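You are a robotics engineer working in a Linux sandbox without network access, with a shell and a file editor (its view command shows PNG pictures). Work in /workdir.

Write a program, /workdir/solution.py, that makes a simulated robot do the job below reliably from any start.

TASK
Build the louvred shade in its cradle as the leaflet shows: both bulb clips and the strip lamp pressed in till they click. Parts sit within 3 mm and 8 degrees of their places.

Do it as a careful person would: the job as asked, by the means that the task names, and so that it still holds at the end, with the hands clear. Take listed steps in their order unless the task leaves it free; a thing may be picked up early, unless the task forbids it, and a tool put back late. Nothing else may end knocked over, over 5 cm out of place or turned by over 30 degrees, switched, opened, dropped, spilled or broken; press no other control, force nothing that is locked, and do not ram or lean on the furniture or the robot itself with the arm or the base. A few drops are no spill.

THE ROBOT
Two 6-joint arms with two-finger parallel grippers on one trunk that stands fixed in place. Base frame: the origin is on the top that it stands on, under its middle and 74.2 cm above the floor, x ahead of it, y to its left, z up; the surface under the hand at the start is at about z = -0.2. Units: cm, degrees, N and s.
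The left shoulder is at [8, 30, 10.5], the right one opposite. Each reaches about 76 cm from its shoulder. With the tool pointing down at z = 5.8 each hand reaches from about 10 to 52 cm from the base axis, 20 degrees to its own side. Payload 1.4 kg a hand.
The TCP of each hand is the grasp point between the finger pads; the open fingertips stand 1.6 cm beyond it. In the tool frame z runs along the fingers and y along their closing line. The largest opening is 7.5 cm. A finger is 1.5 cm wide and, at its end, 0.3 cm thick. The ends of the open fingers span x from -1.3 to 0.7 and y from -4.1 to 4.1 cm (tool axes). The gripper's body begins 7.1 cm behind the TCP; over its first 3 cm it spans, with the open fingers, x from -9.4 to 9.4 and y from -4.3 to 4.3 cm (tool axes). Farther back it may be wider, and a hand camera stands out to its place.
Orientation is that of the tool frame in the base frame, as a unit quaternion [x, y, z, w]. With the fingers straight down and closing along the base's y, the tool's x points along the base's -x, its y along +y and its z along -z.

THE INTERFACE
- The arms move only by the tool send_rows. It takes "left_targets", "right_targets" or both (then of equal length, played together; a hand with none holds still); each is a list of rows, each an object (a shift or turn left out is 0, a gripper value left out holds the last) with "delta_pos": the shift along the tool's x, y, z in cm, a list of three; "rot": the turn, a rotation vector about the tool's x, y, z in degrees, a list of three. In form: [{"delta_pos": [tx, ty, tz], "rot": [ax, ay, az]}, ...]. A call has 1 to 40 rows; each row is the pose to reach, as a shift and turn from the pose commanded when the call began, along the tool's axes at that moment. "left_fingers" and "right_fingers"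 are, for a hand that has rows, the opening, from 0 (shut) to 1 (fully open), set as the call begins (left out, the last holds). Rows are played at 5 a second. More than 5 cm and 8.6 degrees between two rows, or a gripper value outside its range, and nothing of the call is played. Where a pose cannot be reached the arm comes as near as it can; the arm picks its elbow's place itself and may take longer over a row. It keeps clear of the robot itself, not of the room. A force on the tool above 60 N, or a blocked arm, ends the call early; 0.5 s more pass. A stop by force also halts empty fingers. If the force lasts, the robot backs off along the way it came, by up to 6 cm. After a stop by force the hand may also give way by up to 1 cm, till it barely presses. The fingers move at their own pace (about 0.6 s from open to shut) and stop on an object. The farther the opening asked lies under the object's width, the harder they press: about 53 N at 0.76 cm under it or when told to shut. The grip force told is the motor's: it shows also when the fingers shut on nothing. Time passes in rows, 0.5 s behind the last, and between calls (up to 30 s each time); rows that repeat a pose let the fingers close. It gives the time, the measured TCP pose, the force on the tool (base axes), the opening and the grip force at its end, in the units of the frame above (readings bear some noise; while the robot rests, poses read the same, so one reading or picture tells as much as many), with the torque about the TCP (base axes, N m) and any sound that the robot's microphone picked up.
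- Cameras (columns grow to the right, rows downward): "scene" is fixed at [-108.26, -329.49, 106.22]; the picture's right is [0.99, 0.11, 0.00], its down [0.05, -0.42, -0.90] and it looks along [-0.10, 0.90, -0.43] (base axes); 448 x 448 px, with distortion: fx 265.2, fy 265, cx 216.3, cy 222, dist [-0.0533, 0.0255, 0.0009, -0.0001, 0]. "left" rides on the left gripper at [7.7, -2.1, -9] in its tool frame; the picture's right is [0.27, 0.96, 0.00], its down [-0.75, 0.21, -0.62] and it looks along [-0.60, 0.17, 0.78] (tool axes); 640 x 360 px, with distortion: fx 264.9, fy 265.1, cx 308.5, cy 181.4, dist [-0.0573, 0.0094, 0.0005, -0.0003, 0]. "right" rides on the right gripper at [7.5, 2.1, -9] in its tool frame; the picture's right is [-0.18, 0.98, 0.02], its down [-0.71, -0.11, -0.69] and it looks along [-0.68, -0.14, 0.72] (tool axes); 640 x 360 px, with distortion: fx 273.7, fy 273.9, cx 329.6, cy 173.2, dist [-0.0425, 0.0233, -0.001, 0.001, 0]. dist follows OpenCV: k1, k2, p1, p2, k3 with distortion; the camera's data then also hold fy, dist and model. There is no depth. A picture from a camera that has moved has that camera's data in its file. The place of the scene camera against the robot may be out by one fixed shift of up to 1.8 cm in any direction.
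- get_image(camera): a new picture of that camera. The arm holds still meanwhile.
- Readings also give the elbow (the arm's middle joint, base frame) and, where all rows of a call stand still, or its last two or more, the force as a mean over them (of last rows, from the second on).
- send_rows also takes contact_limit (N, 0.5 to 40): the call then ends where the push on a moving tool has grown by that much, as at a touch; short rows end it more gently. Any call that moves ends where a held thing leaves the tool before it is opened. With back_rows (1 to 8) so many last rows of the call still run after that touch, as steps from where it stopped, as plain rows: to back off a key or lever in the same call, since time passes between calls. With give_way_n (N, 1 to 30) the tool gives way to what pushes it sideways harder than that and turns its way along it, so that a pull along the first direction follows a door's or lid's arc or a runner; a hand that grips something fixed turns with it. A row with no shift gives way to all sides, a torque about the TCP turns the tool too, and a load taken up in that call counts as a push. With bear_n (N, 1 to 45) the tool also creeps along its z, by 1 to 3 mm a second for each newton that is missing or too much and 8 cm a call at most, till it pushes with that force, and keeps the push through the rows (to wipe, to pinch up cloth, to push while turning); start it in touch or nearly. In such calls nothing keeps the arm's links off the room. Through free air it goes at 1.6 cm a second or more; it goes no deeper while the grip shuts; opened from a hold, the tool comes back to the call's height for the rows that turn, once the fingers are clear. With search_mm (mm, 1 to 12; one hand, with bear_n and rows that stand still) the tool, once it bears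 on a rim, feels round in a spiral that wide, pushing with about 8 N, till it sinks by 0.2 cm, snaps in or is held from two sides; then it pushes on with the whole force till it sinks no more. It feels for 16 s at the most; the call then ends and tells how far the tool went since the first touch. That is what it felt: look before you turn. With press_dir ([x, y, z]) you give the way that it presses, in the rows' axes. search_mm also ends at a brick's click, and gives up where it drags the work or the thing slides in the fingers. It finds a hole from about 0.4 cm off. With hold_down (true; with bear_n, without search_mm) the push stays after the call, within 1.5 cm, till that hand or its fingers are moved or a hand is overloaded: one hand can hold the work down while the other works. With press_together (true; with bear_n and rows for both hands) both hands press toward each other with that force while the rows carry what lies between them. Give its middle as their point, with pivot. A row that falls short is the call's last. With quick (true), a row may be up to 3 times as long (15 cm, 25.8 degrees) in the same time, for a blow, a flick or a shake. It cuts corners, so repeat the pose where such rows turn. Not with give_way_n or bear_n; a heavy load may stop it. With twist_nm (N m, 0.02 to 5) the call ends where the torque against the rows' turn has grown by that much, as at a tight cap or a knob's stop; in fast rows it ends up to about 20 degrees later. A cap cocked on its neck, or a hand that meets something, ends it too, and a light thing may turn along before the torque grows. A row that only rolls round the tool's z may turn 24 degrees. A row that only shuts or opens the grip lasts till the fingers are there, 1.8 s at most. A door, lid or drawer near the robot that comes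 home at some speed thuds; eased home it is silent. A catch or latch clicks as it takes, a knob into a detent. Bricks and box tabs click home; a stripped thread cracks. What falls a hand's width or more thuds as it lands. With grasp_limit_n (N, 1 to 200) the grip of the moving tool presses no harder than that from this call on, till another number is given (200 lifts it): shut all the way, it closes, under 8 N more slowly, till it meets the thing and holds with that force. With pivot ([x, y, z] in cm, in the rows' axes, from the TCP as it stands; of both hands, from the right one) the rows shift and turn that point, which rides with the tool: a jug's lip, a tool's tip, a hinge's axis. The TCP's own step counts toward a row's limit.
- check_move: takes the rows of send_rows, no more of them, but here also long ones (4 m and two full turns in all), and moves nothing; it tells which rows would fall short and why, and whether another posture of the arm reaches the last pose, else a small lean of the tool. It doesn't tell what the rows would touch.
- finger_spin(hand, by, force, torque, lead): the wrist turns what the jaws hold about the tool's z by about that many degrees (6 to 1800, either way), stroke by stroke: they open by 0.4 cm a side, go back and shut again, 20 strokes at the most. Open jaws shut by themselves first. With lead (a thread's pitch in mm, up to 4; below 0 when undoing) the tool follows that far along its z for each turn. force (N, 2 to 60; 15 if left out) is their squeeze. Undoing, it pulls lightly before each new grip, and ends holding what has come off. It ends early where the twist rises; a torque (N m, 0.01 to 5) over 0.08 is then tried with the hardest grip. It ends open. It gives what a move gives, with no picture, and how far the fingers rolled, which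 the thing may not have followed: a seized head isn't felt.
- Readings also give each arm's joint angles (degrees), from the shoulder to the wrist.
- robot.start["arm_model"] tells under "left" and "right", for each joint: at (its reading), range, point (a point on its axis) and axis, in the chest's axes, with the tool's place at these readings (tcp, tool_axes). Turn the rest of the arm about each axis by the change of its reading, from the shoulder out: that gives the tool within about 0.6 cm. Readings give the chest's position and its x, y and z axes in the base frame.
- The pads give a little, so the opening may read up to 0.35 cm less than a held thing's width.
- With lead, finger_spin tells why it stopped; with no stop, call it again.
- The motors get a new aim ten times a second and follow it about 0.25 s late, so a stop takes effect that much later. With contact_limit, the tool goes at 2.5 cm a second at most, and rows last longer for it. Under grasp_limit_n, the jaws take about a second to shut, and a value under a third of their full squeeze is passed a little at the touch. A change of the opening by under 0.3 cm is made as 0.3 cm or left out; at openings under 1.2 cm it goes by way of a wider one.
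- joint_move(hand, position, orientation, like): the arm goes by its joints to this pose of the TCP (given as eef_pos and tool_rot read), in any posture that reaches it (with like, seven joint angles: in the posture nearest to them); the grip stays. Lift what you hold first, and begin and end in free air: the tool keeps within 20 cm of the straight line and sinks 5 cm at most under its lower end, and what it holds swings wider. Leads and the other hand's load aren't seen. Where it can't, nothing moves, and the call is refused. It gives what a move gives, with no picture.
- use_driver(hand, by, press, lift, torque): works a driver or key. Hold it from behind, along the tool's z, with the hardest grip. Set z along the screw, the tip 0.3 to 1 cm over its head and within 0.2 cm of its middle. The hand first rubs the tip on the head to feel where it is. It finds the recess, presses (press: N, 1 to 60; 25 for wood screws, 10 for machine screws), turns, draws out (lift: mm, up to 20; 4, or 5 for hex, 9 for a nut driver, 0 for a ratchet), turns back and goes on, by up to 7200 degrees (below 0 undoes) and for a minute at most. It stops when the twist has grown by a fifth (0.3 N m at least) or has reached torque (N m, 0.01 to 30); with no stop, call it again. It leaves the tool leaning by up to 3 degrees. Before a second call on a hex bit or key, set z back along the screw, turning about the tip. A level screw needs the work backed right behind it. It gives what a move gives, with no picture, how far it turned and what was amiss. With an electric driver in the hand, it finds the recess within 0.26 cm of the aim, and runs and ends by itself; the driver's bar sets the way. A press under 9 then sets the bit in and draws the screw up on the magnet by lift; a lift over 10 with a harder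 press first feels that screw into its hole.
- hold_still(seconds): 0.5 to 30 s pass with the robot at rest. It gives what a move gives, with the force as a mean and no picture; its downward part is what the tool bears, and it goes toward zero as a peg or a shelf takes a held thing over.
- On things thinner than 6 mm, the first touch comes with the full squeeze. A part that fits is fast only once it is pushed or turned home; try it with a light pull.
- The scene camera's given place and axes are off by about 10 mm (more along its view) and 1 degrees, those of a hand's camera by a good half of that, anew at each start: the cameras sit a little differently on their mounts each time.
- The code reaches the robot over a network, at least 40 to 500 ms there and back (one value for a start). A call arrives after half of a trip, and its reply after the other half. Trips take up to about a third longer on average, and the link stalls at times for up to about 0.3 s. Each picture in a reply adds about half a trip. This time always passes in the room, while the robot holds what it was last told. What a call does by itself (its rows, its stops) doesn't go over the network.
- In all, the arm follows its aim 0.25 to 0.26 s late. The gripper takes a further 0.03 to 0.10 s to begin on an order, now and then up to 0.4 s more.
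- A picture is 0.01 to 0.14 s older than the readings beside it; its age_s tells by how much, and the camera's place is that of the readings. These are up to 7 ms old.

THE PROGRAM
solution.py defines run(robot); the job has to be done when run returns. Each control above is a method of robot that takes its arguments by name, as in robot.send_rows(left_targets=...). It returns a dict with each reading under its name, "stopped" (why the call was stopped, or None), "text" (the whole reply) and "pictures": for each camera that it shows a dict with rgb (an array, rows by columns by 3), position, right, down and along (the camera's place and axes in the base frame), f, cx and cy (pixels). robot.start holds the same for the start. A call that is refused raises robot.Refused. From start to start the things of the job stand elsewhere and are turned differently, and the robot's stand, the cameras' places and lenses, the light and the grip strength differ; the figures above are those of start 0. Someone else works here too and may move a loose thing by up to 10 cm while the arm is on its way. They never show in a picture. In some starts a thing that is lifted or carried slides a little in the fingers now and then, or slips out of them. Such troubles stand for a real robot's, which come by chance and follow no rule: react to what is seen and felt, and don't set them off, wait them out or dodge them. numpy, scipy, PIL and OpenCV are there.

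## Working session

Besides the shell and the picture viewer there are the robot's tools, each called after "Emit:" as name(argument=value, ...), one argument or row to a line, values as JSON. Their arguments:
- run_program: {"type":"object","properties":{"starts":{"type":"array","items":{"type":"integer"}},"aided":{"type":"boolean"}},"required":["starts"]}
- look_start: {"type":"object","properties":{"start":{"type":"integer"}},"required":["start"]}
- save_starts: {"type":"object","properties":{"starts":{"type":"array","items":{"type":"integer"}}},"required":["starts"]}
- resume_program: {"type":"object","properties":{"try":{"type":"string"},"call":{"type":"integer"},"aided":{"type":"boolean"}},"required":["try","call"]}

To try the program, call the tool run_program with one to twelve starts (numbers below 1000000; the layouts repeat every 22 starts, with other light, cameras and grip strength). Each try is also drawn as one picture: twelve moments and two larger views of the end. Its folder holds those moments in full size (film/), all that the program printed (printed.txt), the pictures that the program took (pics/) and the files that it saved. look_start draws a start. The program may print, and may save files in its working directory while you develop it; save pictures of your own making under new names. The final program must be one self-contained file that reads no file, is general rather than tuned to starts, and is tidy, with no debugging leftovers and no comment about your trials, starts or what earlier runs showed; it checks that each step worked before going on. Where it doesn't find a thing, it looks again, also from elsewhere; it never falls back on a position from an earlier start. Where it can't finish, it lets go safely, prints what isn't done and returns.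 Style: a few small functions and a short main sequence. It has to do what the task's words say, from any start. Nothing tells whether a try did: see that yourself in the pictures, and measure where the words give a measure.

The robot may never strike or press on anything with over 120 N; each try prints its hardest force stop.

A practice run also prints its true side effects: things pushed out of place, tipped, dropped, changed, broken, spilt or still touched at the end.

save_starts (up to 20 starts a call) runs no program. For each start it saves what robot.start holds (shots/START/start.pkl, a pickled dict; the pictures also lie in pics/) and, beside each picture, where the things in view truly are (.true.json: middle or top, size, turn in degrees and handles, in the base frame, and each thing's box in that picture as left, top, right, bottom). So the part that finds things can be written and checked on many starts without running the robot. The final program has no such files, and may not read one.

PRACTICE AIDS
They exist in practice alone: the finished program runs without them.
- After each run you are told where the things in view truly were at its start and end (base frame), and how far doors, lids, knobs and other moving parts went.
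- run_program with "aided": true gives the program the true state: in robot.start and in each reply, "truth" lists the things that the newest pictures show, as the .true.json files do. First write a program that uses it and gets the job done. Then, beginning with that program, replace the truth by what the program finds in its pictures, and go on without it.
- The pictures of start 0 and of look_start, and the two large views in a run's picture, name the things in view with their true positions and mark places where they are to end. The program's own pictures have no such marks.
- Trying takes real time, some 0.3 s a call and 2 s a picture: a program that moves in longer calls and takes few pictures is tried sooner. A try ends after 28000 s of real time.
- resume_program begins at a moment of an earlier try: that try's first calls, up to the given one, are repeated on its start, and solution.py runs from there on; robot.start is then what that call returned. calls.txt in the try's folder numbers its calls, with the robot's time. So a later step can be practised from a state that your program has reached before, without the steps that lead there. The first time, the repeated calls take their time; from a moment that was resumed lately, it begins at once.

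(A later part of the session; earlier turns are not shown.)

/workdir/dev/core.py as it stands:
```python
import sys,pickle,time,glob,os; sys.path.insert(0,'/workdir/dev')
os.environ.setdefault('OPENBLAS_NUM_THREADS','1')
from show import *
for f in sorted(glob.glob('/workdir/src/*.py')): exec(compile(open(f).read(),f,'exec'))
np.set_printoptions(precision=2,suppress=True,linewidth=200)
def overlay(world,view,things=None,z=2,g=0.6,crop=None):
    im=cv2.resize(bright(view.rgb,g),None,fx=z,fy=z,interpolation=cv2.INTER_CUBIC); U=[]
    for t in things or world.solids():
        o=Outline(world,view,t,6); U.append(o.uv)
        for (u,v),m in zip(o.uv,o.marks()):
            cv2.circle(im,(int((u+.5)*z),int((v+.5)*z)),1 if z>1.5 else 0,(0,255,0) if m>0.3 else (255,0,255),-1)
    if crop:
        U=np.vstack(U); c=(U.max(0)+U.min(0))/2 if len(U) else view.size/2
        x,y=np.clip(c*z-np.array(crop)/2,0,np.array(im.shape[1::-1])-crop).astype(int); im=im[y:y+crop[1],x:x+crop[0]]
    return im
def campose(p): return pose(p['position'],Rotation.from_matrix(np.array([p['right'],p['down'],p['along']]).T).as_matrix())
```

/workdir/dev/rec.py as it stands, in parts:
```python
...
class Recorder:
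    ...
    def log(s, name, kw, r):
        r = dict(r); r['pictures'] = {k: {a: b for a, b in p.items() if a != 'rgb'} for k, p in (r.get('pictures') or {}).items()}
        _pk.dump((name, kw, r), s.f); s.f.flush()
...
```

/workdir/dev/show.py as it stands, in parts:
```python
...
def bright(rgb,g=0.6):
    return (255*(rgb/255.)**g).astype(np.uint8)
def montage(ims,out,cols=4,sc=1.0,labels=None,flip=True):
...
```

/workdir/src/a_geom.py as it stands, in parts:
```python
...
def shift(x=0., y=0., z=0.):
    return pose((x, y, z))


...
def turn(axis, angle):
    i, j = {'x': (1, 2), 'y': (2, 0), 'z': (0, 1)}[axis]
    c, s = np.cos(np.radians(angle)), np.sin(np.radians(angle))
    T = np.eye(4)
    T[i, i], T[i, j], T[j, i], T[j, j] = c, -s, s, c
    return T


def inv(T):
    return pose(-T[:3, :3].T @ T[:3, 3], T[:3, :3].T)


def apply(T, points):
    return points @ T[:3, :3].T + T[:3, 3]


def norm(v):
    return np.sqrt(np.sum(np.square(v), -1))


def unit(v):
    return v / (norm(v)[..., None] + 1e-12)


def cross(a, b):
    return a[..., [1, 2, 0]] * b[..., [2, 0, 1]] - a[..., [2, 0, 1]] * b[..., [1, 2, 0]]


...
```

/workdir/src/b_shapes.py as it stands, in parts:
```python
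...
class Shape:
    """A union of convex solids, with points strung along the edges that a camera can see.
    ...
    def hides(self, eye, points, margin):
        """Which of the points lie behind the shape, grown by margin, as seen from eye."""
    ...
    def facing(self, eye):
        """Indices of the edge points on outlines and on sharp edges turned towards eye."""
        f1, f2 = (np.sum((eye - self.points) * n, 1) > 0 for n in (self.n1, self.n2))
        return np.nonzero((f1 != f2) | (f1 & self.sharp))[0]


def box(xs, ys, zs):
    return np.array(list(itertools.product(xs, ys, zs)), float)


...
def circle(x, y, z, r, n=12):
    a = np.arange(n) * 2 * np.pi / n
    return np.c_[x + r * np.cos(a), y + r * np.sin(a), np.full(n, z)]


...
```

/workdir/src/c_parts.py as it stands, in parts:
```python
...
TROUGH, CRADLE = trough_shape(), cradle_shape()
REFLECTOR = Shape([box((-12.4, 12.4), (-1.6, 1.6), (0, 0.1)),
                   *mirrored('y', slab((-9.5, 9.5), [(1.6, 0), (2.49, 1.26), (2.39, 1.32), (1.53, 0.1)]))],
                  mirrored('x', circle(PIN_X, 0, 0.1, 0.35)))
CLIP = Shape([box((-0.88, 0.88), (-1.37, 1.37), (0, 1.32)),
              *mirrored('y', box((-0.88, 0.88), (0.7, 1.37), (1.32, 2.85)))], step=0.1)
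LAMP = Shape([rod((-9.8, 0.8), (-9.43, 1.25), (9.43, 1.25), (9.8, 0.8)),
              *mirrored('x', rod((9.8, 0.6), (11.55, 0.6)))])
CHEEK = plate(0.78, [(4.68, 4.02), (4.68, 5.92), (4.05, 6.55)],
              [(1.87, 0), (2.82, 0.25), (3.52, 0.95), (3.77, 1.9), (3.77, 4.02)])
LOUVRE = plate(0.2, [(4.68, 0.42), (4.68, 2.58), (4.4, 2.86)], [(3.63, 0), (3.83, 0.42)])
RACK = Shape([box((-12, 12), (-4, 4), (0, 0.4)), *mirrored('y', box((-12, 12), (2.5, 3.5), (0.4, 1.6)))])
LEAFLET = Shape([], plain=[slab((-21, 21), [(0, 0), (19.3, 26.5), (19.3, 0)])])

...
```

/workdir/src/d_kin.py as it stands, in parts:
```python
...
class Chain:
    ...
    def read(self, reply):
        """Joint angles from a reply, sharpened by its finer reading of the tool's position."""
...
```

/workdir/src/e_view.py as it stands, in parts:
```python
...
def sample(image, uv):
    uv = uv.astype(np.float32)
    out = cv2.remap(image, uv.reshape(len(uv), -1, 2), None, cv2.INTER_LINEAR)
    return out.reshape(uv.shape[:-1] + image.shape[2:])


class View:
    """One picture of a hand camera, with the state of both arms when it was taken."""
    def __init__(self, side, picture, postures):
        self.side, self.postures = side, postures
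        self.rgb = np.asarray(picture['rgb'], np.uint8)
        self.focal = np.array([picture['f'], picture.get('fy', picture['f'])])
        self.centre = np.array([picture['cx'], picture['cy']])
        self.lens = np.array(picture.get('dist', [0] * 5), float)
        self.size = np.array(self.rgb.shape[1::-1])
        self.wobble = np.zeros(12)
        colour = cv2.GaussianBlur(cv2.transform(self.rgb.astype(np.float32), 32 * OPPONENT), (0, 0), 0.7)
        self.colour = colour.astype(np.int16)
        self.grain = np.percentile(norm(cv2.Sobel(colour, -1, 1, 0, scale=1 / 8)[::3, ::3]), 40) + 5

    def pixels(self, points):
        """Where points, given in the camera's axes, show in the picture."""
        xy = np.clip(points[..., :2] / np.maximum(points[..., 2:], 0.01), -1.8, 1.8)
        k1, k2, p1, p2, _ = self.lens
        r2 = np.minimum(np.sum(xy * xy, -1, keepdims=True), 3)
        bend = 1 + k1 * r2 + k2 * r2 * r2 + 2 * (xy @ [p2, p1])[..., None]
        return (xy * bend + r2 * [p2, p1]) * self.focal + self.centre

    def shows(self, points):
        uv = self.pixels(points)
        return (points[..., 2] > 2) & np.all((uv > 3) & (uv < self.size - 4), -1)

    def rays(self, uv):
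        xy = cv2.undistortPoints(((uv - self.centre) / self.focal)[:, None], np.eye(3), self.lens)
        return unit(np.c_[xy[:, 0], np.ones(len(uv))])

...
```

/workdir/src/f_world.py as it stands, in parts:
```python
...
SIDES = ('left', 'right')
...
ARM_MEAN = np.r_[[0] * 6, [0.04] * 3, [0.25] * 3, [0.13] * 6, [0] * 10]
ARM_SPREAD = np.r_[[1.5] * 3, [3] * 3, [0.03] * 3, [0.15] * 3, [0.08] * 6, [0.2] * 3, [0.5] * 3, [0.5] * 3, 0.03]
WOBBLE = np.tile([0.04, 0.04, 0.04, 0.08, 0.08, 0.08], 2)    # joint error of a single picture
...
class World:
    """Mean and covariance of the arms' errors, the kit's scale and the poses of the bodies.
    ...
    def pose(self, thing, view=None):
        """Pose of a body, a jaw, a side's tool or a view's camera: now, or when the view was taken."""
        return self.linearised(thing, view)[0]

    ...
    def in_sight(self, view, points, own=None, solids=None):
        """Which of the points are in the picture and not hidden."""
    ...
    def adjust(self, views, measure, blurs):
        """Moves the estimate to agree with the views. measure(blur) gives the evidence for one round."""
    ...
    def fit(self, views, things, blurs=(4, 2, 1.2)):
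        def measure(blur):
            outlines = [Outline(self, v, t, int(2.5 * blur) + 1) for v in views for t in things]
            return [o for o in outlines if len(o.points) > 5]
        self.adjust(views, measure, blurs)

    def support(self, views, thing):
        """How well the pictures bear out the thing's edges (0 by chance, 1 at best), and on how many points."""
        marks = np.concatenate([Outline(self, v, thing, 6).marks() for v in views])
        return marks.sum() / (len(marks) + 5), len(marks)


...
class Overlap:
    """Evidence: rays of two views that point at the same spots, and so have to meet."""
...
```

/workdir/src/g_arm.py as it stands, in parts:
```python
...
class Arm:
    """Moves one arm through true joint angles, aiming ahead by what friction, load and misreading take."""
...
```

```bash
cd /workdir && cat >> dev/core.py <<'E'
import json
def readlog(run):
    f=open(f'{run}/log.pkl','rb'); L=[]
    while True:
        try: L.append(pickle.load(f))
        except Exception: return L
def getpic(run,L,n,side):
    p=dict(L[n][2]['pictures'][side]); p['rgb']=cv2.imread(f'{run}/pics/{n:03d}_{side}.png')[...,::-1].copy(); return p
class Dummy: pass
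def load_survey(run):
    L=readlog(run); r=Dummy(); r.start=L[0][2]; W=World(); A={s:Arm(r,W,s) for s in SIDES}
    ns=[0,0]+[n for n,e in enumerate(L) if e[0]=='get_image']
    V=[View(s,getpic(run,L,n,s),po) for n,(s,po) in zip(ns,pickle.load(open(f'{run}/views.pkl','rb')))]
    return W,V,A
E
python - <<'E'
exec(open('dev/core.py').read())
W,V,A=load_survey('runs/010_start5')
montage([bright(v.rgb) for v in V[2:]],'pics/m.png',5,.5)
L=readlog('runs/010_start5'); print(L[2][2]['text']); print({k:v for k,v in L[5][2].items() if k not in('truth',)})
E
```

```text
[ WARN:0@0.215] global loadsave.cpp:275 findDecoder imread_('runs/010_start5/pics/006_left.png'): can't open/read file: check file path/integrity
Traceback (most recent call last):
  File "<stdin>", line 2, in <module>
  File "<string>", line 29, in load_survey
  File "<string>", line 24, in getpic
TypeError: 'NoneType' object is not subscriptable
```

View /workdir/pics/m.png

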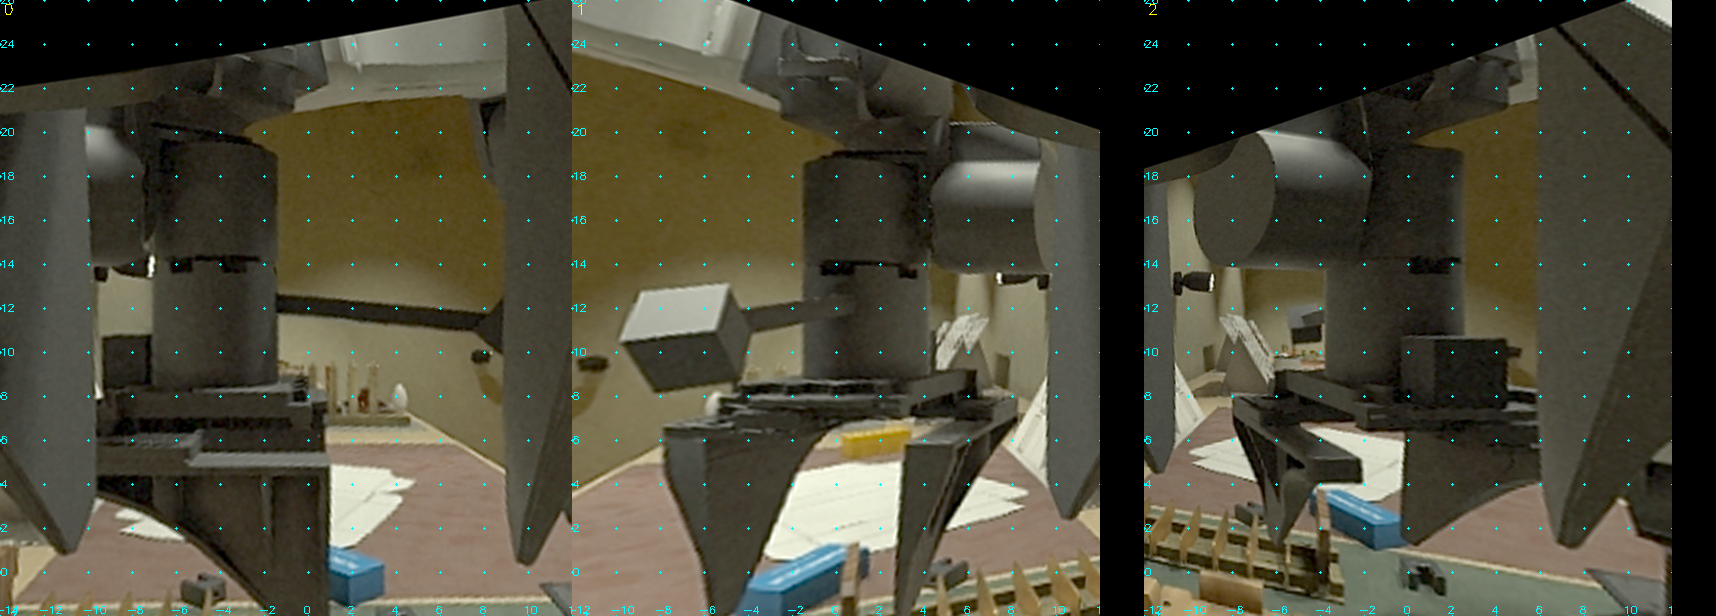

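```bash
cd /workdir && ls runs/010_start5/pics | grep png | head -8 | tr '\n' ' '; head -9 runs/010_start5/calls.txt | tr '\n' ';'
python - <<'E'
s=open('dev/core.py').read()
s=s.replace("p['rgb']=cv2.imread(f'{run}/pics/{n:03d}_{side}.png')","k=sum(side in e[2]['pictures'] for e in L[:n]); fs=sorted(glob.glob(f'{run}/pics/*_{side}.png'),key=lambda f:int(os.path.basename(f).split('_')[0])); p['rgb']=cv2.imread(fs[k])")
open('dev/core.py','w').write(s)
exec(s)
W,V,A=load_survey('runs/010_start5')
montage([bright(v.rgb) for v in V[2:]],'pics/m.png',5,.5)
L=readlog('runs/010_start5'); print(L[2][2]['text'][:200]); print({k:v for k,v in L[5][2].items() if k not in('truth','text')})
E
```

```text
000_left.png 000_right.png 000_scene.png 007_left.png 010_left.png 012_left.png 015_left.png 017_left.png 1 2.7 s send_rows;2 3.6 s joint_move;3 6.6 s send_rows;4 7.6 s joint_move;5 9.6 s send_rows;6 9.8 s get_image;7 12.6 s send_rows;8 12.8 s get_image;9 15.8 s send_rows;clock: 3.6
left_eef_pos: [20.92, 28.61, 14.06]
left_tool_rot: [0.048, 0.996, -0.002, 0.078]
left_wrist_force: [2.5, -0.5, 2.3]
left_ft_torque: [-0.07, -0.06, 0.02]
left_finger_gap: 7.51
left_grip_forc
{'stopped': None, 'clock': 9.6, 'left_eef_pos': [29.96, 25.64, 14.22], 'left_tool_rot': [0.095, 0.992, -0.009, 0.083], 'left_wrist_force': [-3.9, 1.5, -3.1], 'left_mean force': [-2.83, 0.96, -2.42], 'left_ft_torque': [0.06, 0.02, 0.01], 'left_finger_gap': 7.51, 'left_grip_force': 0.0, 'left_joint angles': [10.3, -5.4, 0.0, 104.9, 70.9, 89.8, -0.6], 'left_elbow': [5.5, 30.11, 36.8], 'right_eef_pos': [20.64, -28.64, 14.08], 'right_tool_rot': [-0.045, 0.996, 0.004, 0.074], 'right_wrist_force': [2.1, -0.5, 2.6], 'right_mean force': [1.68, -0.94, 2.19], 'right_ft_torque': [0.11, 0.09, -0.05], 'right_finger_gap': 7.51, 'right_grip_force':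 0.0, 'right_joint angles': [5.1, -25.5, 0.0, 119.8, 77.3, 89.8, -0.1], 'right_elbow': [-3.32, -30.81, 34.31], "left joints allow a turn about the tool's z of": [120.0, -120.0], 'chest position': [0.02, -0.01, 10.49], 'chest axes': [[1.0, 0.0, 0.0], [0.0, 1.0, 0.0], [0.0, 0.0, 1.0]], 'pictures': {}}
```

View /workdir/pics/m.png

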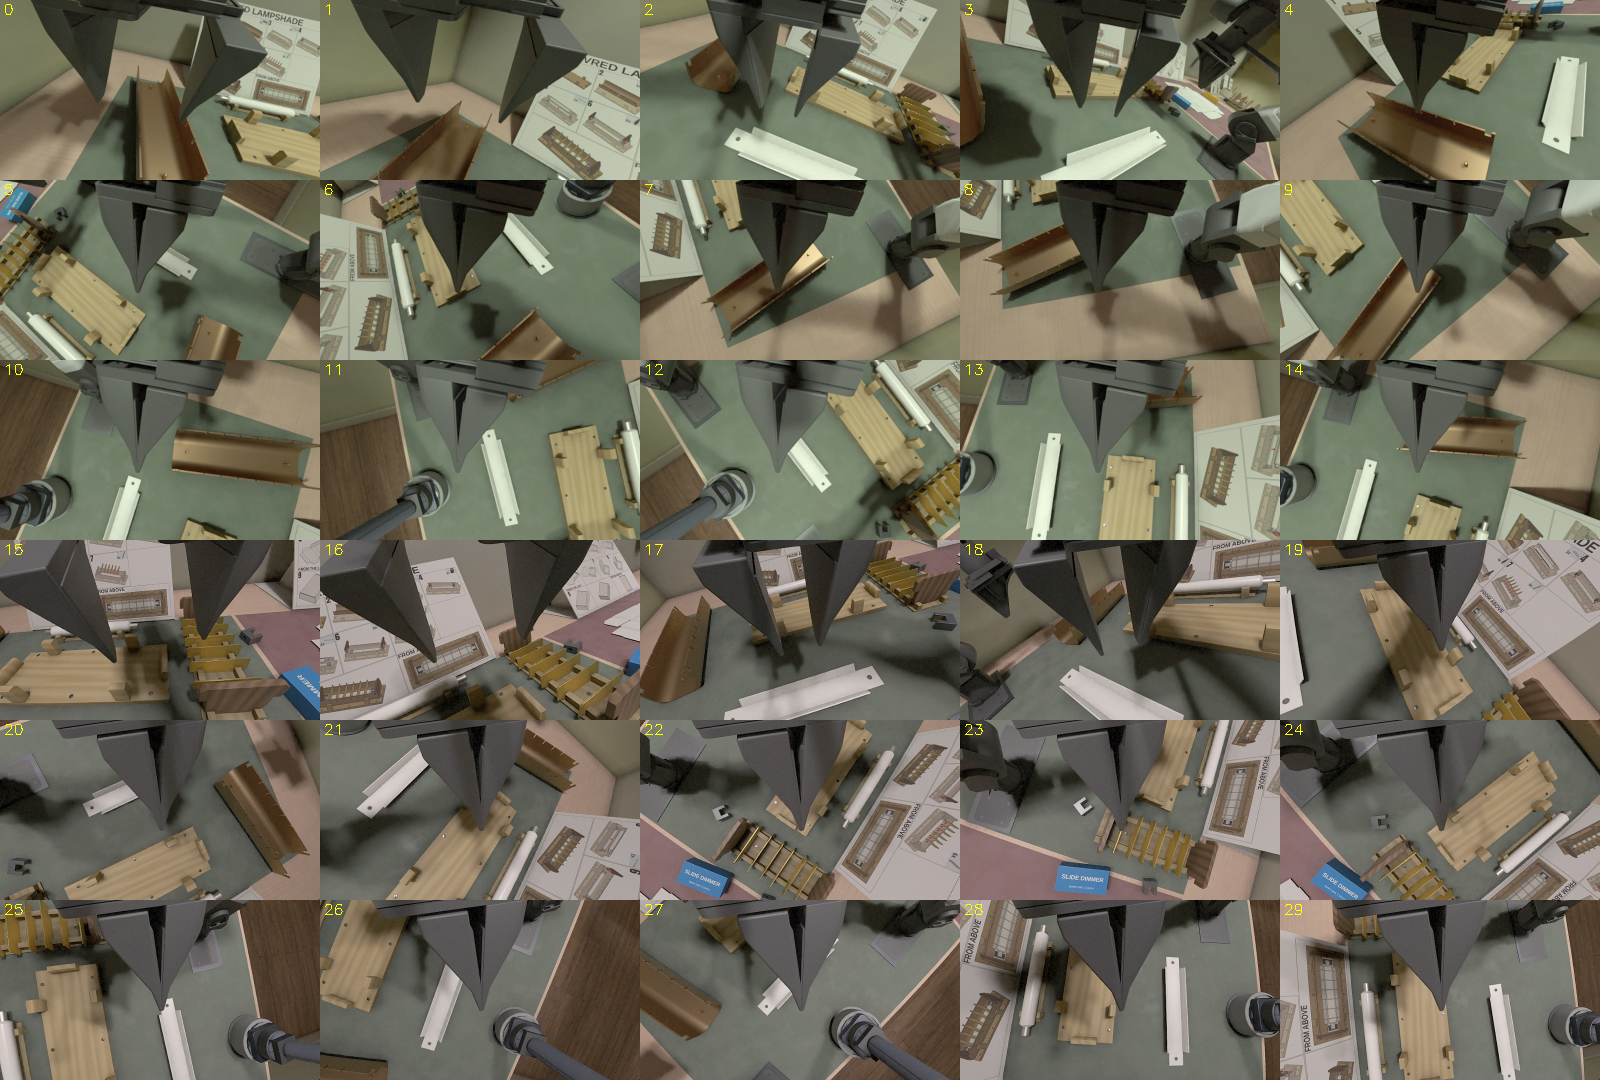

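```bash
cd /workdir && cat > src/h_calib.py <<'E'
# ---------------------------------------------------------------- calibration from overlapping pictures

def beside_hand(world, view, margin):
    """Mask of the pixels that stay margin pixels clear of the camera's own hand."""
    w, h = view.size // 8
    uv = np.mgrid[:h, :w][::-1].reshape(2, -1).T * 8 + 3.5
    points = apply(world.pose(view), 30 * view.rays(np.clip(uv, 6, view.size - 7)))
    seen = world.in_sight(view, points, solids=world.jaws[view.side]).reshape(h, w).astype(np.uint8)
    return cv2.erode(cv2.resize(seen, tuple(view.size)), np.ones((2 * margin + 1,) * 2))


def features(world, view):
    grey = np.uint8(255 * (cv2.cvtColor(view.rgb, cv2.COLOR_RGB2GRAY) / 255) ** 0.6)
    sift = cv2.SIFT_create(800, contrastThreshold=0.012, edgeThreshold=8, enable_precise_upscale=True)
    keys, looks = sift.detectAndCompute(grey, beside_hand(world, view, 12))
    if len(keys) < 10:
        return None
    return view.rays(np.array([k.pt for k in keys])), np.sqrt(looks / looks.sum(1, keepdims=True))


def match(world, views, found):
    """The overlap of two views, if enough of their features agree."""
    (a, looks_a), (b, looks_b) = found
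    A, B = (world.pose(v) for v in views)
    baseline = A[:3, 3] - B[:3, 3]
    skew = cross(a @ A[:3, :3].T, baseline).astype(np.float32) @ (A[:3, :3] @ (inv(A) @ B)[:3, :3] @ b.T).astype(np.float32)
    alike = (looks_a @ looks_b.T) * (abs(skew) < 2 + 0.15 * norm(baseline))
    i, j = np.arange(len(a)), alike.argmax(1)
    best, mutual = alike[i, j], alike.argmax(0)[j] == i
    alike[i, j] = 0
    good = mutual & (best > 0.85) & (1 - best < 0.62 * (1 - alike.max(1))) & (norm(a - b[j]) > 0.04)
    a, b = a[good], b[j[good]]
    if len(a) < 12:
        return None
    agree = cv2.findEssentialMat(a[:, :2] / a[:, 2:], b[:, :2] / b[:, 2:], np.eye(3), cv2.USAC_MAGSAC, 0.99, 0.004)[1]
    if agree is not None and agree.sum() >= max(11, 0.4 * len(a)):
        return Overlap(views, [rays[agree.ravel() > 0] for rays in (a, b)])


def calibrate(world, views):
    """Finds the errors of arms and cameras. Returns the overlaps between the views."""
    found = {v: f for v in views if (f := features(world, v))}
    overlaps = [o for pair in itertools.combinations(found, 2) if (o := match(world, pair, [found[v] for v in pair]))]
    world.adjust(views, lambda blur: overlaps, (30, 10, 3, 1))
    return overlaps


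E
python - <<'E'
exec(open('dev/core.py').read())
ims=[]
for run in ('010_start5','010_start14','010_start21'):
    W,V,A=load_survey('runs/'+run); t=time.time()
    ov=calibrate(W,V); print(time.time()-t,len(ov),sum(len(o.rays[0]) for o in ov),[sum(len(o.rays[0]) for o in ov if v in o.views) for v in V])
    sd=np.sqrt(np.diag(W.P))
    for s in SIDES:
        i=W.errors[s][np.r_[0:6,18:27]]; print(W.x[i],'\n',sd[i])
    X=[]
    for o in ov:
        Ta,Tb=[W.pose(v) for v in o.views]; a,b=o.rays[0]@Ta[:3,:3].T,o.rays[1]@Tb[:3,:3].T; t=Tb[:3,3]-Ta[:3,3]; n=cross(a,b)
        d=np.sum(cross(t[None],b)*n,1)/np.sum(n*n,1); ok=(abs(unit(n)@t)<.15)&(norm(n)>.15)&(d>0); X.append((Ta[:3,3]+a*d[:,None])[ok])
    X=np.vstack(X); print(len(X))
    U,Y=np.meshgrid(np.arange(80,-60,-.2),np.arange(75,0,-.2)); P=np.stack([Y,U,0*U+1],-1); acc=0;n=1e-3
    for v in V:
        c=apply(inv(W.pose(v)),P); uv=v.pixels(c); m=sample(beside_hand(W,v,10),uv)*(c[...,2]>2)*(W.pose(v)[2,3]/norm(c))**3; acc=acc+sample(v.rgb,uv)*m[...,None]; n=n+m[...,None]
    im=bright(acc/n); ims.append(im.copy())
    for x,y,z in X: cv2.circle(im,(int((80-y)*5),int((75-x)*5)),1,(255,0,0) if z>8 else (255,255,0) if z>2 else (0,0,255),-1)
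    ims.append(im)
montage(ims,'pics/m.png',2,flip=False)
E
```

```text
7.00367546081543 109 2387 [198, 25, 256, 147, 163, 0, 34, 134, 390, 129, 63, 88, 87, 156, 247, 323, 182, 75, 215, 0, 22, 294, 15, 120, 281, 223, 238, 11, 29, 53, 274, 302]
[ 0.54  0.45 -0.12 -2.54  2.37 -1.23 -0.    0.21  0.    0.24  0.47  0.42 -0.12  0.01 -0.1 ] 
 [0.28 0.24 0.79 0.76 0.07 0.49 0.2  0.16 0.19 0.1  0.05 0.09 0.09 0.34 0.34]
[-0.65  0.53 -0.53 -1.95 -1.06 -0.11  0.   -0.21 -0.   -0.04  0.94  1.29 -0.15 -0.22 -0.14] 
 [0.28 0.23 0.77 0.74 0.08 0.49 0.2  0.16 0.19 0.1  0.05 0.08 0.08 0.32 0.37]
1733
7.7840235233306885 108 2264 [0, 87, 172, 98, 191, 0, 165, 108, 102, 171, 143, 157, 106, 104, 109, 100, 233, 247, 188, 140, 28, 291, 214, 97, 211, 195, 234, 149, 163, 84, 44, 197]
[-0.08  0.03  0.54  0.   -1.39 -0.1   0.02 -0.23  0.    0.75  0.1   0.19 -0.66  0.39  0.18] 
 [0.28 0.25 0.75 0.72 0.07 0.49 0.2  0.16 0.19 0.11 0.05 0.08 0.08 0.33 0.36]
[ 1.18  0.35 -0.13 -0.24  2.53 -2.68 -0.02  0.23 -0.   -0.54  0.02  1.8   0.11  0.26  0.31] 
 [0.28 0.2  0.66 0.65 0.07 0.49 0.2  0.16 0.19 0.1  0.05 0.07 0.09 0.31 0.38]
1624
8.745119333267212 113 2735 [114, 54, 164, 113, 150, 11, 17, 327, 381, 283, 113, 278, 167, 241, 195, 355, 409, 51, 199, 0, 77, 30, 99, 152, 54, 30, 146, 177, 214, 187, 406, 276]
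[ 1.7   0.41  0.92  1.56  1.71  0.62  0.06 -0.03 -0.04  0.24 -0.73  0.05  0.35  0.1   0.05] 
 [0.27 0.19 0.68 0.65 0.06 0.49 0.2  0.15 0.19 0.12 0.04 0.07 0.08 0.29 0.39]
[ 1.66  0.9  -0.41 -0.76  1.14 -3.45 -0.06  0.03  0.04  0.6   0.35 -0.49 -0.24 -0.29 -0.49] 
 [0.28 0.22 0.66 0.62 0.07 0.49 0.2  0.15 0.19 0.11 0.05 0.06 0.08 0.29 0.39]
1968
```

View /workdir/pics/m.png

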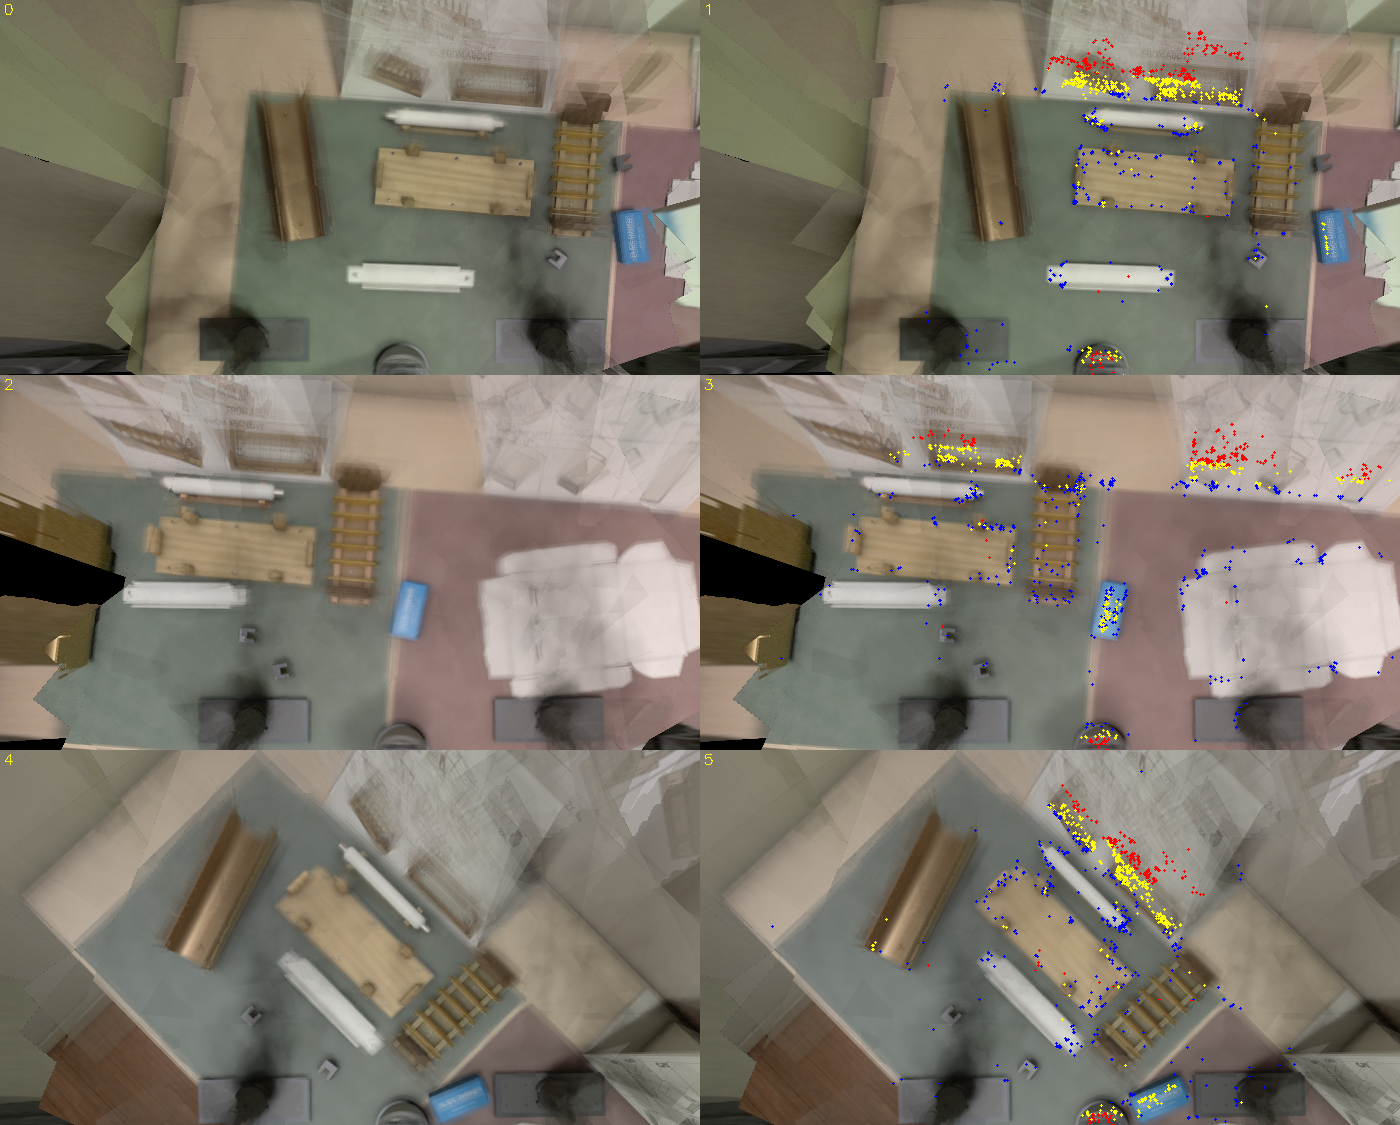

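```bash
cd /workdir && python - <<'E'
import json,glob
import numpy as np
for s in (0,1,2,3,4,5,13,21):
    seen={}
    for f in sorted(glob.glob(f'shots/{s}/pics/*.true.json')):
        for t in json.load(open(f))['things']: seen[t['name']]=t.get('size')
    k=seen['slotted trough'][0]/28
    print(s,round(k,3),[(n.split()[-1],(np.array(seen[n])/k).round(2).tolist()) for n in ('dimmer packet','strip lamp','bulb clip','brass louvre') if n in seen])
E
cat > src/i_find.py <<'E'
# ---------------------------------------------------------------- finding things

DIRECTIONS, LEVEL = 12, 0.4


def edge_pixels(world, view):
    """The picture's edges beside the hand: rays to them and to a pixel along them, and their clearness."""
    gx, gy = (cv2.Sobel(view.colour, cv2.CV_16S, *d) for d in ((1, 0), (0, 1)))
    free = beside_hand(world, view, 5)
    v, u = np.nonzero(cv2.Canny(gx, gy, 16 * view.grain, 24 * view.grain, L2gradient=True) & free)
    slopes = np.stack([gx[v, u], gy[v, u]], -1) / 8
    slope = slopes[np.arange(len(u)), norm(slopes).argmax(1)]
    uv = np.c_[u, v].astype(float)
    clear = norm(slope) ** 2 / (norm(slope) ** 2 + (3 * view.grain) ** 2)
    return view.rays(uv), view.rays(uv + unit(slope)[:, ::-1] * [1, -1]), clear, free


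class Chart:
    """The level edges that many views agree on, by height, direction and place above a patch of table."""

    def __init__(self, world, views, low, high, cell):
        self.low, self.cell, self.maps = np.array(low), cell, {}
        self.cells = tuple(np.ceil((np.array(high) - low) / cell).astype(int))
        self.cameras, columns = [], []
        for view in views:
            view.edges = view.edges or edge_pixels(world, view)
            C = world.pose(view)
            a, b = (rays @ C[:3, :3].T for rays in view.edges[:2])
            steep = a[:, 2] < -0.35
            lean, run = -a[steep, :2] / a[steep, 2:], (a[:, :2] / a[:, 2:] - b[:, :2] / b[:, 2:])[steep]
            direction = np.round(np.arctan2(run[:, 1], run[:, 0]) * DIRECTIONS / np.pi) % DIRECTIONS
            weight = (view.edges[2] * a[:, 2] ** 2)[steep] * norm(run)
            columns.append(np.c_[np.tile(C[:3, 3], (len(lean), 1)), lean, direction, weight])
            self.cameras.append((view, C))
        self.edges = np.vstack(columns).astype(np.float32)

    def cover(self, z):
        """How well each place at that height is seen."""
        coarse = np.array(self.cells) // 6 + 1
        xy = self.low + (np.moveaxis(np.indices(coarse), 0, -1) + 0.5) * self.cell * self.cells / coarse
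        points, total = np.dstack([xy, np.full(coarse, z)]), 0
        for view, C in self.cameras:
            local = apply(inv(C), points)
            total += sample(view.edges[3], view.pixels(local)) * view.shows(local) * ((C[2, 3] - z) / norm(local)) ** 2
        return cv2.resize(total.astype(np.float32), self.cells[::-1])

    def level(self, index):
        if index not in self.maps:
            drop = self.edges[:, 2] - index * LEVEL
            at = np.round((self.edges[:, :2] + self.edges[:, 3:5] * drop[:, None] - self.low) / self.cell).astype(int)
            on = np.all((at >= 0) & (at < self.cells), 1)
            flat = np.ravel_multi_index((self.edges[on, 5].astype(int), *at[on].T), (DIRECTIONS, *self.cells))
            lines = np.bincount(flat, self.edges[on, 6] * drop[on] / self.cell, DIRECTIONS * np.prod(self.cells))
            lines = lines.reshape(-1, *self.cells).astype(np.float32) / (self.cover(index * LEVEL) + 0.7)
            lines += 0.5 * (np.roll(lines, 1, 0) + np.roll(lines, -1, 0))
            ridges = [np.minimum(cv2.GaussianBlur(m, (0, 0), 0.8), 0.4) - cv2.GaussianBlur(m, (0, 0), 3) for m in lines]
            self.maps[index] = np.int8(np.clip(np.round(250 * np.array(ridges)), -127, 127))
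        return self.maps[index]

    def scores(self, points, tangents):
        """How well edge points fit when shifted to each place."""
        at = np.round(points / [self.cell, self.cell, LEVEL]).astype(int)
        direction = np.round(np.arctan2(tangents[:, 1], tangents[:, 0]) * DIRECTIONS / np.pi).astype(int) % DIRECTIONS
        pad, (w, h) = abs(at[:, :2]).max(), self.cells
        total = np.zeros((w + 2 * pad, h + 2 * pad), np.int16)
        for (x, y, z), d in zip(at, direction):
            total[pad - x:pad - x + w, pad - y:pad - y + h] += self.level(z)[d]
        return total[pad:pad + w, pad:pad + h] / np.float32(90 * len(at))

    def search(self, shape, rests, scales, yaws=None):
        """The best fits of a shape that lies in one of the rests, as (score, pose, scale), best first."""
        best, which, tried = np.zeros(self.cells, np.float32), np.zeros(self.cells, int), []
        for rest in rests:
            points, tangents = level_edges(shape, rest)
            step = min(15, 130 * self.cell / norm(points[:, :2]).max())
            span = 180 if abs(rest[2, 2]) > 0.999 else 360
            for scale, yaw in itertools.product(scales, yaws or np.arange(0, span, step)):
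                T = turn('z', yaw)
                score = self.scores(apply(T, points) * scale, apply(T, tangents))
                which[score > best] = len(tried)
                best = np.maximum(best, score)
                tried.append((T @ pose(rest[:3, 3] * scale, rest[:3, :3]), scale))
        peaks = np.argwhere((best == cv2.dilate(best, np.ones((7, 7)))) & (best > 0.04))
        return [(best[x, y], shift(*(self.low + self.cell * np.array([x, y]))) @ tried[which[x, y]][0],
                 tried[which[x, y]][1]) for x, y in peaks[np.argsort(-best[tuple(peaks.T)])[:400]]]


def level_edges(shape, rest):
    """A sample of the level edge points of a lying shape, each as likely as it is to be seen from above."""
    seen = []
    for eye in apply(inv(rest), np.vstack([circle(0, 0, 33, 8, 3), circle(0, 0, 33, 20, 7)])):
        i = shape.facing(eye)
        i = i[abs(shape.tangents[i] @ rest[2, :3]) < 0.45]
        seen.append(i[~shape.hides(eye, shape.points[i], -0.02)])
    i = np.sort(np.concatenate(seen))
    i = i[np.linspace(0, len(i) - 1, min(160, len(i) // 15)).astype(int)]
    return apply(rest, shape.points[i]), shape.tangents[i] @ rest[:3, :3].T


def lying(shape, T):
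    """The shape turned by T, with its middle over the origin and its lowest point on the table."""
    corners = apply(T, shape.corners)
    return shift(*-(corners.min(0) + corners.max(0))[:2] / 2, -corners[:, 2].min()) @ T


E
python - <<'E'
s=open('src/e_view.py').read().replace("self.wobble = np.zeros(12)","self.wobble, self.edges = np.zeros(12), None")
open('src/e_view.py','w').write(s)
s=open('src/f_world.py').read().replace("[0.2] * 3, [0.5] * 3, [0.5] * 3,","[0.2] * 3, 0.5, 0.5, 1, [0.5] * 3,")
open('src/f_world.py','w').write(s)
s=open('src/h_calib.py').read().replace("(A[:3, :3] @ (inv(A) @ B)[:3, :3] @ b.T)","(B[:3, :3] @ b.T)")
open('src/h_calib.py','w').write(s)
s=open('src/c_parts.py').read().replace("LEAFLET =","""RACK_SLOTS = {CHEEK: (-10.5, 10.5), LOUVRE: (-7.5, -4.5, -1.5, 1.5, 4.5, 7.5)}
FULL_RACK = Shape(RACK.solids + [s + [x, 0, 0.41] for part, xs in RACK_SLOTS.items() for x in xs for s in part.solids])
PACKET = Shape([box((-5, 5), (-2.4, 2.4), (0, 2.8))])
LEAFLET =""")
open('src/c_parts.py','w').write(s)
E
cat > dev/t3.py <<'E'
exec(open('dev/core.py').read())
ims=[]
for run in sys.argv[1:]:
    W,V,A=load_survey('runs/'+run); P0=W.P.copy(); ov=calibrate(W,V); t=time.time()
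    for s in SIDES:
        vs=[v for v in V if v.side==s][:7]; i=W.errors[s][21:]; a=W.x[i]
        W.fit(vs,W.jaws[s][:2],(8,4,2,1.2)); print(a,W.x[i],[W.support(vs,j)[0].round(2) for j in W.jaws[s][:2]])
        ims+=[overlay(W,v,W.jaws[s][:2],z=1) for v in (vs[1],vs[6])]
    print('fingers',time.time()-t); t=time.time()
    ch=Chart(W,V,(0,-65),(70,85),0.3); print('chart',time.time()-t,len(ch.edges)); I=np.eye(4); sc=(.94,.98,1.02,1.06)
    for n,sh,rests in (('cradle',CRADLE,[I]),('trough',TROUGH,[I]),('rack',FULL_RACK,[I]),('refl',REFLECTOR,[I]),('lamp',LAMP,[shift(z=1.25),shift(z=2.2)]),('packet',PACKET,[I]),('clip',CLIP,[lying(CLIP,turn('y',90))])):
        t=time.time()
        if n=='clip': ch=Chart(W,V,(0,-55),(60,55),0.17)
        r=ch.search(sh,rests,sc); sc=(r[0][2],)
        print(n,f'{time.time()-t:.1f}s',sc,' | '.join(f'{a:.2f} {T[0,3]:.0f},{T[1,3]:.0f}' for a,T,_ in r[:9 if n=='clip' else 4]))
montage(ims,'pics/m.png',4,.62)
E
python dev/t3.py 010_start5 010_start14 010_start21
```

```text
0 0.975 [('packet', [9.54, 4.62, 2.87]), ('lamp', [23.28, 2.46, 2.46]), ('clip', [1.85, 2.77, 2.87]), ('louvre', [0.21, 9.44, 2.87])]
1 0.929 [('packet', [10.98, 5.28, 3.02]), ('lamp', [23.26, 2.48, 2.48]), ('louvre', [0.22, 9.37, 2.91])]
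2 0.936 [('packet', [10.26, 4.92, 2.89]), ('lamp', [23.19, 2.46, 2.46]), ('louvre', [0.21, 9.4, 2.89])]
3 0.996 [('packet', [9.43, 4.52, 2.81]), ('lamp', [23.18, 2.51, 2.51]), ('clip', [1.81, 2.81, 2.91]), ('louvre', [0.2, 9.43, 2.91])]
4 1.05 [('packet', [9.24, 4.38, 2.57]), ('lamp', [23.14, 2.48, 2.48]), ('louvre', [0.19, 9.43, 2.86])]
5 1.025 [('packet', [9.66, 4.68, 2.73]), ('lamp', [23.22, 2.54, 2.54]), ('clip', [1.76, 2.83, 2.93]), ('louvre', [0.2, 9.37, 2.93])]
13 0.954 [('packet', [11.33, 5.45, 2.94]), ('lamp', [23.18, 2.52, 2.52]), ('clip', [1.78, 2.83, 2.94]), ('louvre', [0.21, 9.44, 2.94])]
21 1.075 [('packet', [9.95, 4.74, 2.79]), ('lamp', [23.16, 2.51, 2.51]), ('louvre', [0.19, 9.4, 2.88])]
[ 0.24  0.5   0.42 -0.09  0.02 -0.1   0.  ] [ 0.32  0.48  0.65  0.02 -0.14  0.27 -0.14] [np.float64(0.54), np.float64(0.57)]
[-0.06  0.92  1.41 -0.1  -0.2  -0.13  0.  ] [-0.05  0.94  1.54 -0.05 -0.3   0.06 -0.13] [np.float64(0.51), np.float64(0.54)]
fingers 0.2581195831298828
chart 0.4359104633331299 516374
cradle 1.2s (1.02,) 0.23 38,-11 | 0.15 27,-10 | 0.13 28,0 | 0.12 28,-4
trough 0.3s (1.02,) 0.30 41,21 | 0.24 39,21 | 0.23 38,21 | 0.23 44,22
rack 0.3s (1.02,) 0.21 40,-35 | 0.18 37,-34 | 0.15 34,-34 | 0.15 43,-35
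refl 0.1s (1.02,) 0.34 20,-2 | 0.25 47,-6 | 0.23 46,-14 | 0.22 47,-4
lamp 0.3s (1.02,) 0.18 34,-13 | 0.16 34,-10 | 0.16 34,-9 | 0.16 34,-5
packet 0.1s (1.02,) 0.22 28,-45 | 0.15 20,-7 | 0.15 20,-8 | 0.15 59,-25
clip 0.3s (1.02,) 0.22 23,-33 | 0.16 42,-43 | 0.11 18,-13 | 0.10 40,-38 | 0.10 23,-31 | 0.10 40,-37 | 0.10 51,1 | 0.10 41,-31 | 0.09 55,-13
[ 0.75  0.1   0.2  -0.66  0.39  0.18  0.  ] [ 0.69  0.08  0.43 -0.61  0.6   0.06 -0.12] [np.float64(0.51), np.float64(0.54)]
[-0.55  0.01  1.86  0.11  0.29  0.28  0.  ] [-0.48  0.02  2.09  0.25  0.12  0.62 -0.12] [np.float64(0.49), np.float64(0.43)]
fingers 0.2417144775390625
chart 0.35834479331970215 496564
cradle 1.2s (1.02,) 0.14 40,33 | 0.10 39,20 | 0.09 39,23 | 0.09 39,15
trough 0.3s (1.02,) 0.12 57,26 | 0.12 33,45 | 0.12 25,36 | 0.12 25,37
rack 0.3s (1.02,) 0.16 42,10 | 0.11 39,10 | 0.10 45,9 | 0.10 36,10
refl 0.2s (1.02,) 0.27 31,43 | 0.21 30,-2 | 0.21 32,-3 | 0.20 29,-2
lamp 0.3s (1.02,) 0.15 43,12 | 0.14 42,10 | 0.14 42,7 | 0.13 42,5
packet 0.1s (1.02,) 0.19 31,48 | 0.16 31,44 | 0.16 61,20 | 0.15 31,38
clip 0.3s (1.02,) 0.15 25,2 | 0.14 24,-4 | 0.14 33,-4 | 0.13 32,-0 | 0.12 46,6 | 0.11 42,6 | 0.11 29,-5 | 0.11 37,19 | 0.11 42,6
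[ 0.24 -0.73  0.05  0.35  0.1   0.05  0.  ] [ 0.26 -0.75  0.23  0.36 -0.02  0.16 -0.11] [np.float64(0.58), np.float64(0.61)]
[ 0.6   0.36 -0.49 -0.23 -0.28 -0.49  0.  ] [ 0.51  0.45 -0.34 -0.15 -0.12 -0.6  -0.13] [np.float64(0.52), np.float64(0.52)]
fingers 0.21567893028259277
chart 0.4046306610107422 667875
cradle 1.3s (1.06,) 0.17 37,9 | 0.13 35,8 | 0.11 28,6 | 0.11 25,3
trough 0.4s (1.06,) 0.16 46,35 | 0.14 56,-8 | 0.14 48,33 | 0.14 57,-6
rack 0.3s (1.06,) 0.19 23,-10 | 0.14 25,-13 | 0.13 21,-8 | 0.11 27,-15
refl 0.2s (1.06,) 0.28 25,14 | 0.16 24,-12 | 0.16 12,-49 | 0.15 12,-47
lamp 0.4s (1.06,) 0.24 47,3 | 0.16 50,6 | 0.14 50,2 | 0.13 16,-44
packet 0.1s (1.06,) 0.33 6,-11 | 0.20 5,-10 | 0.14 23,-19 | 0.13 19,-15
clip 0.4s (1.06,) 0.13 29,-13 | 0.12 24,-16 | 0.12 12,13 | 0.12 6,-7 | 0.12 26,-12 | 0.11 23,-14 | 0.11 24,-9 | 0.11 21,-14 | 0.11 28,-14
```

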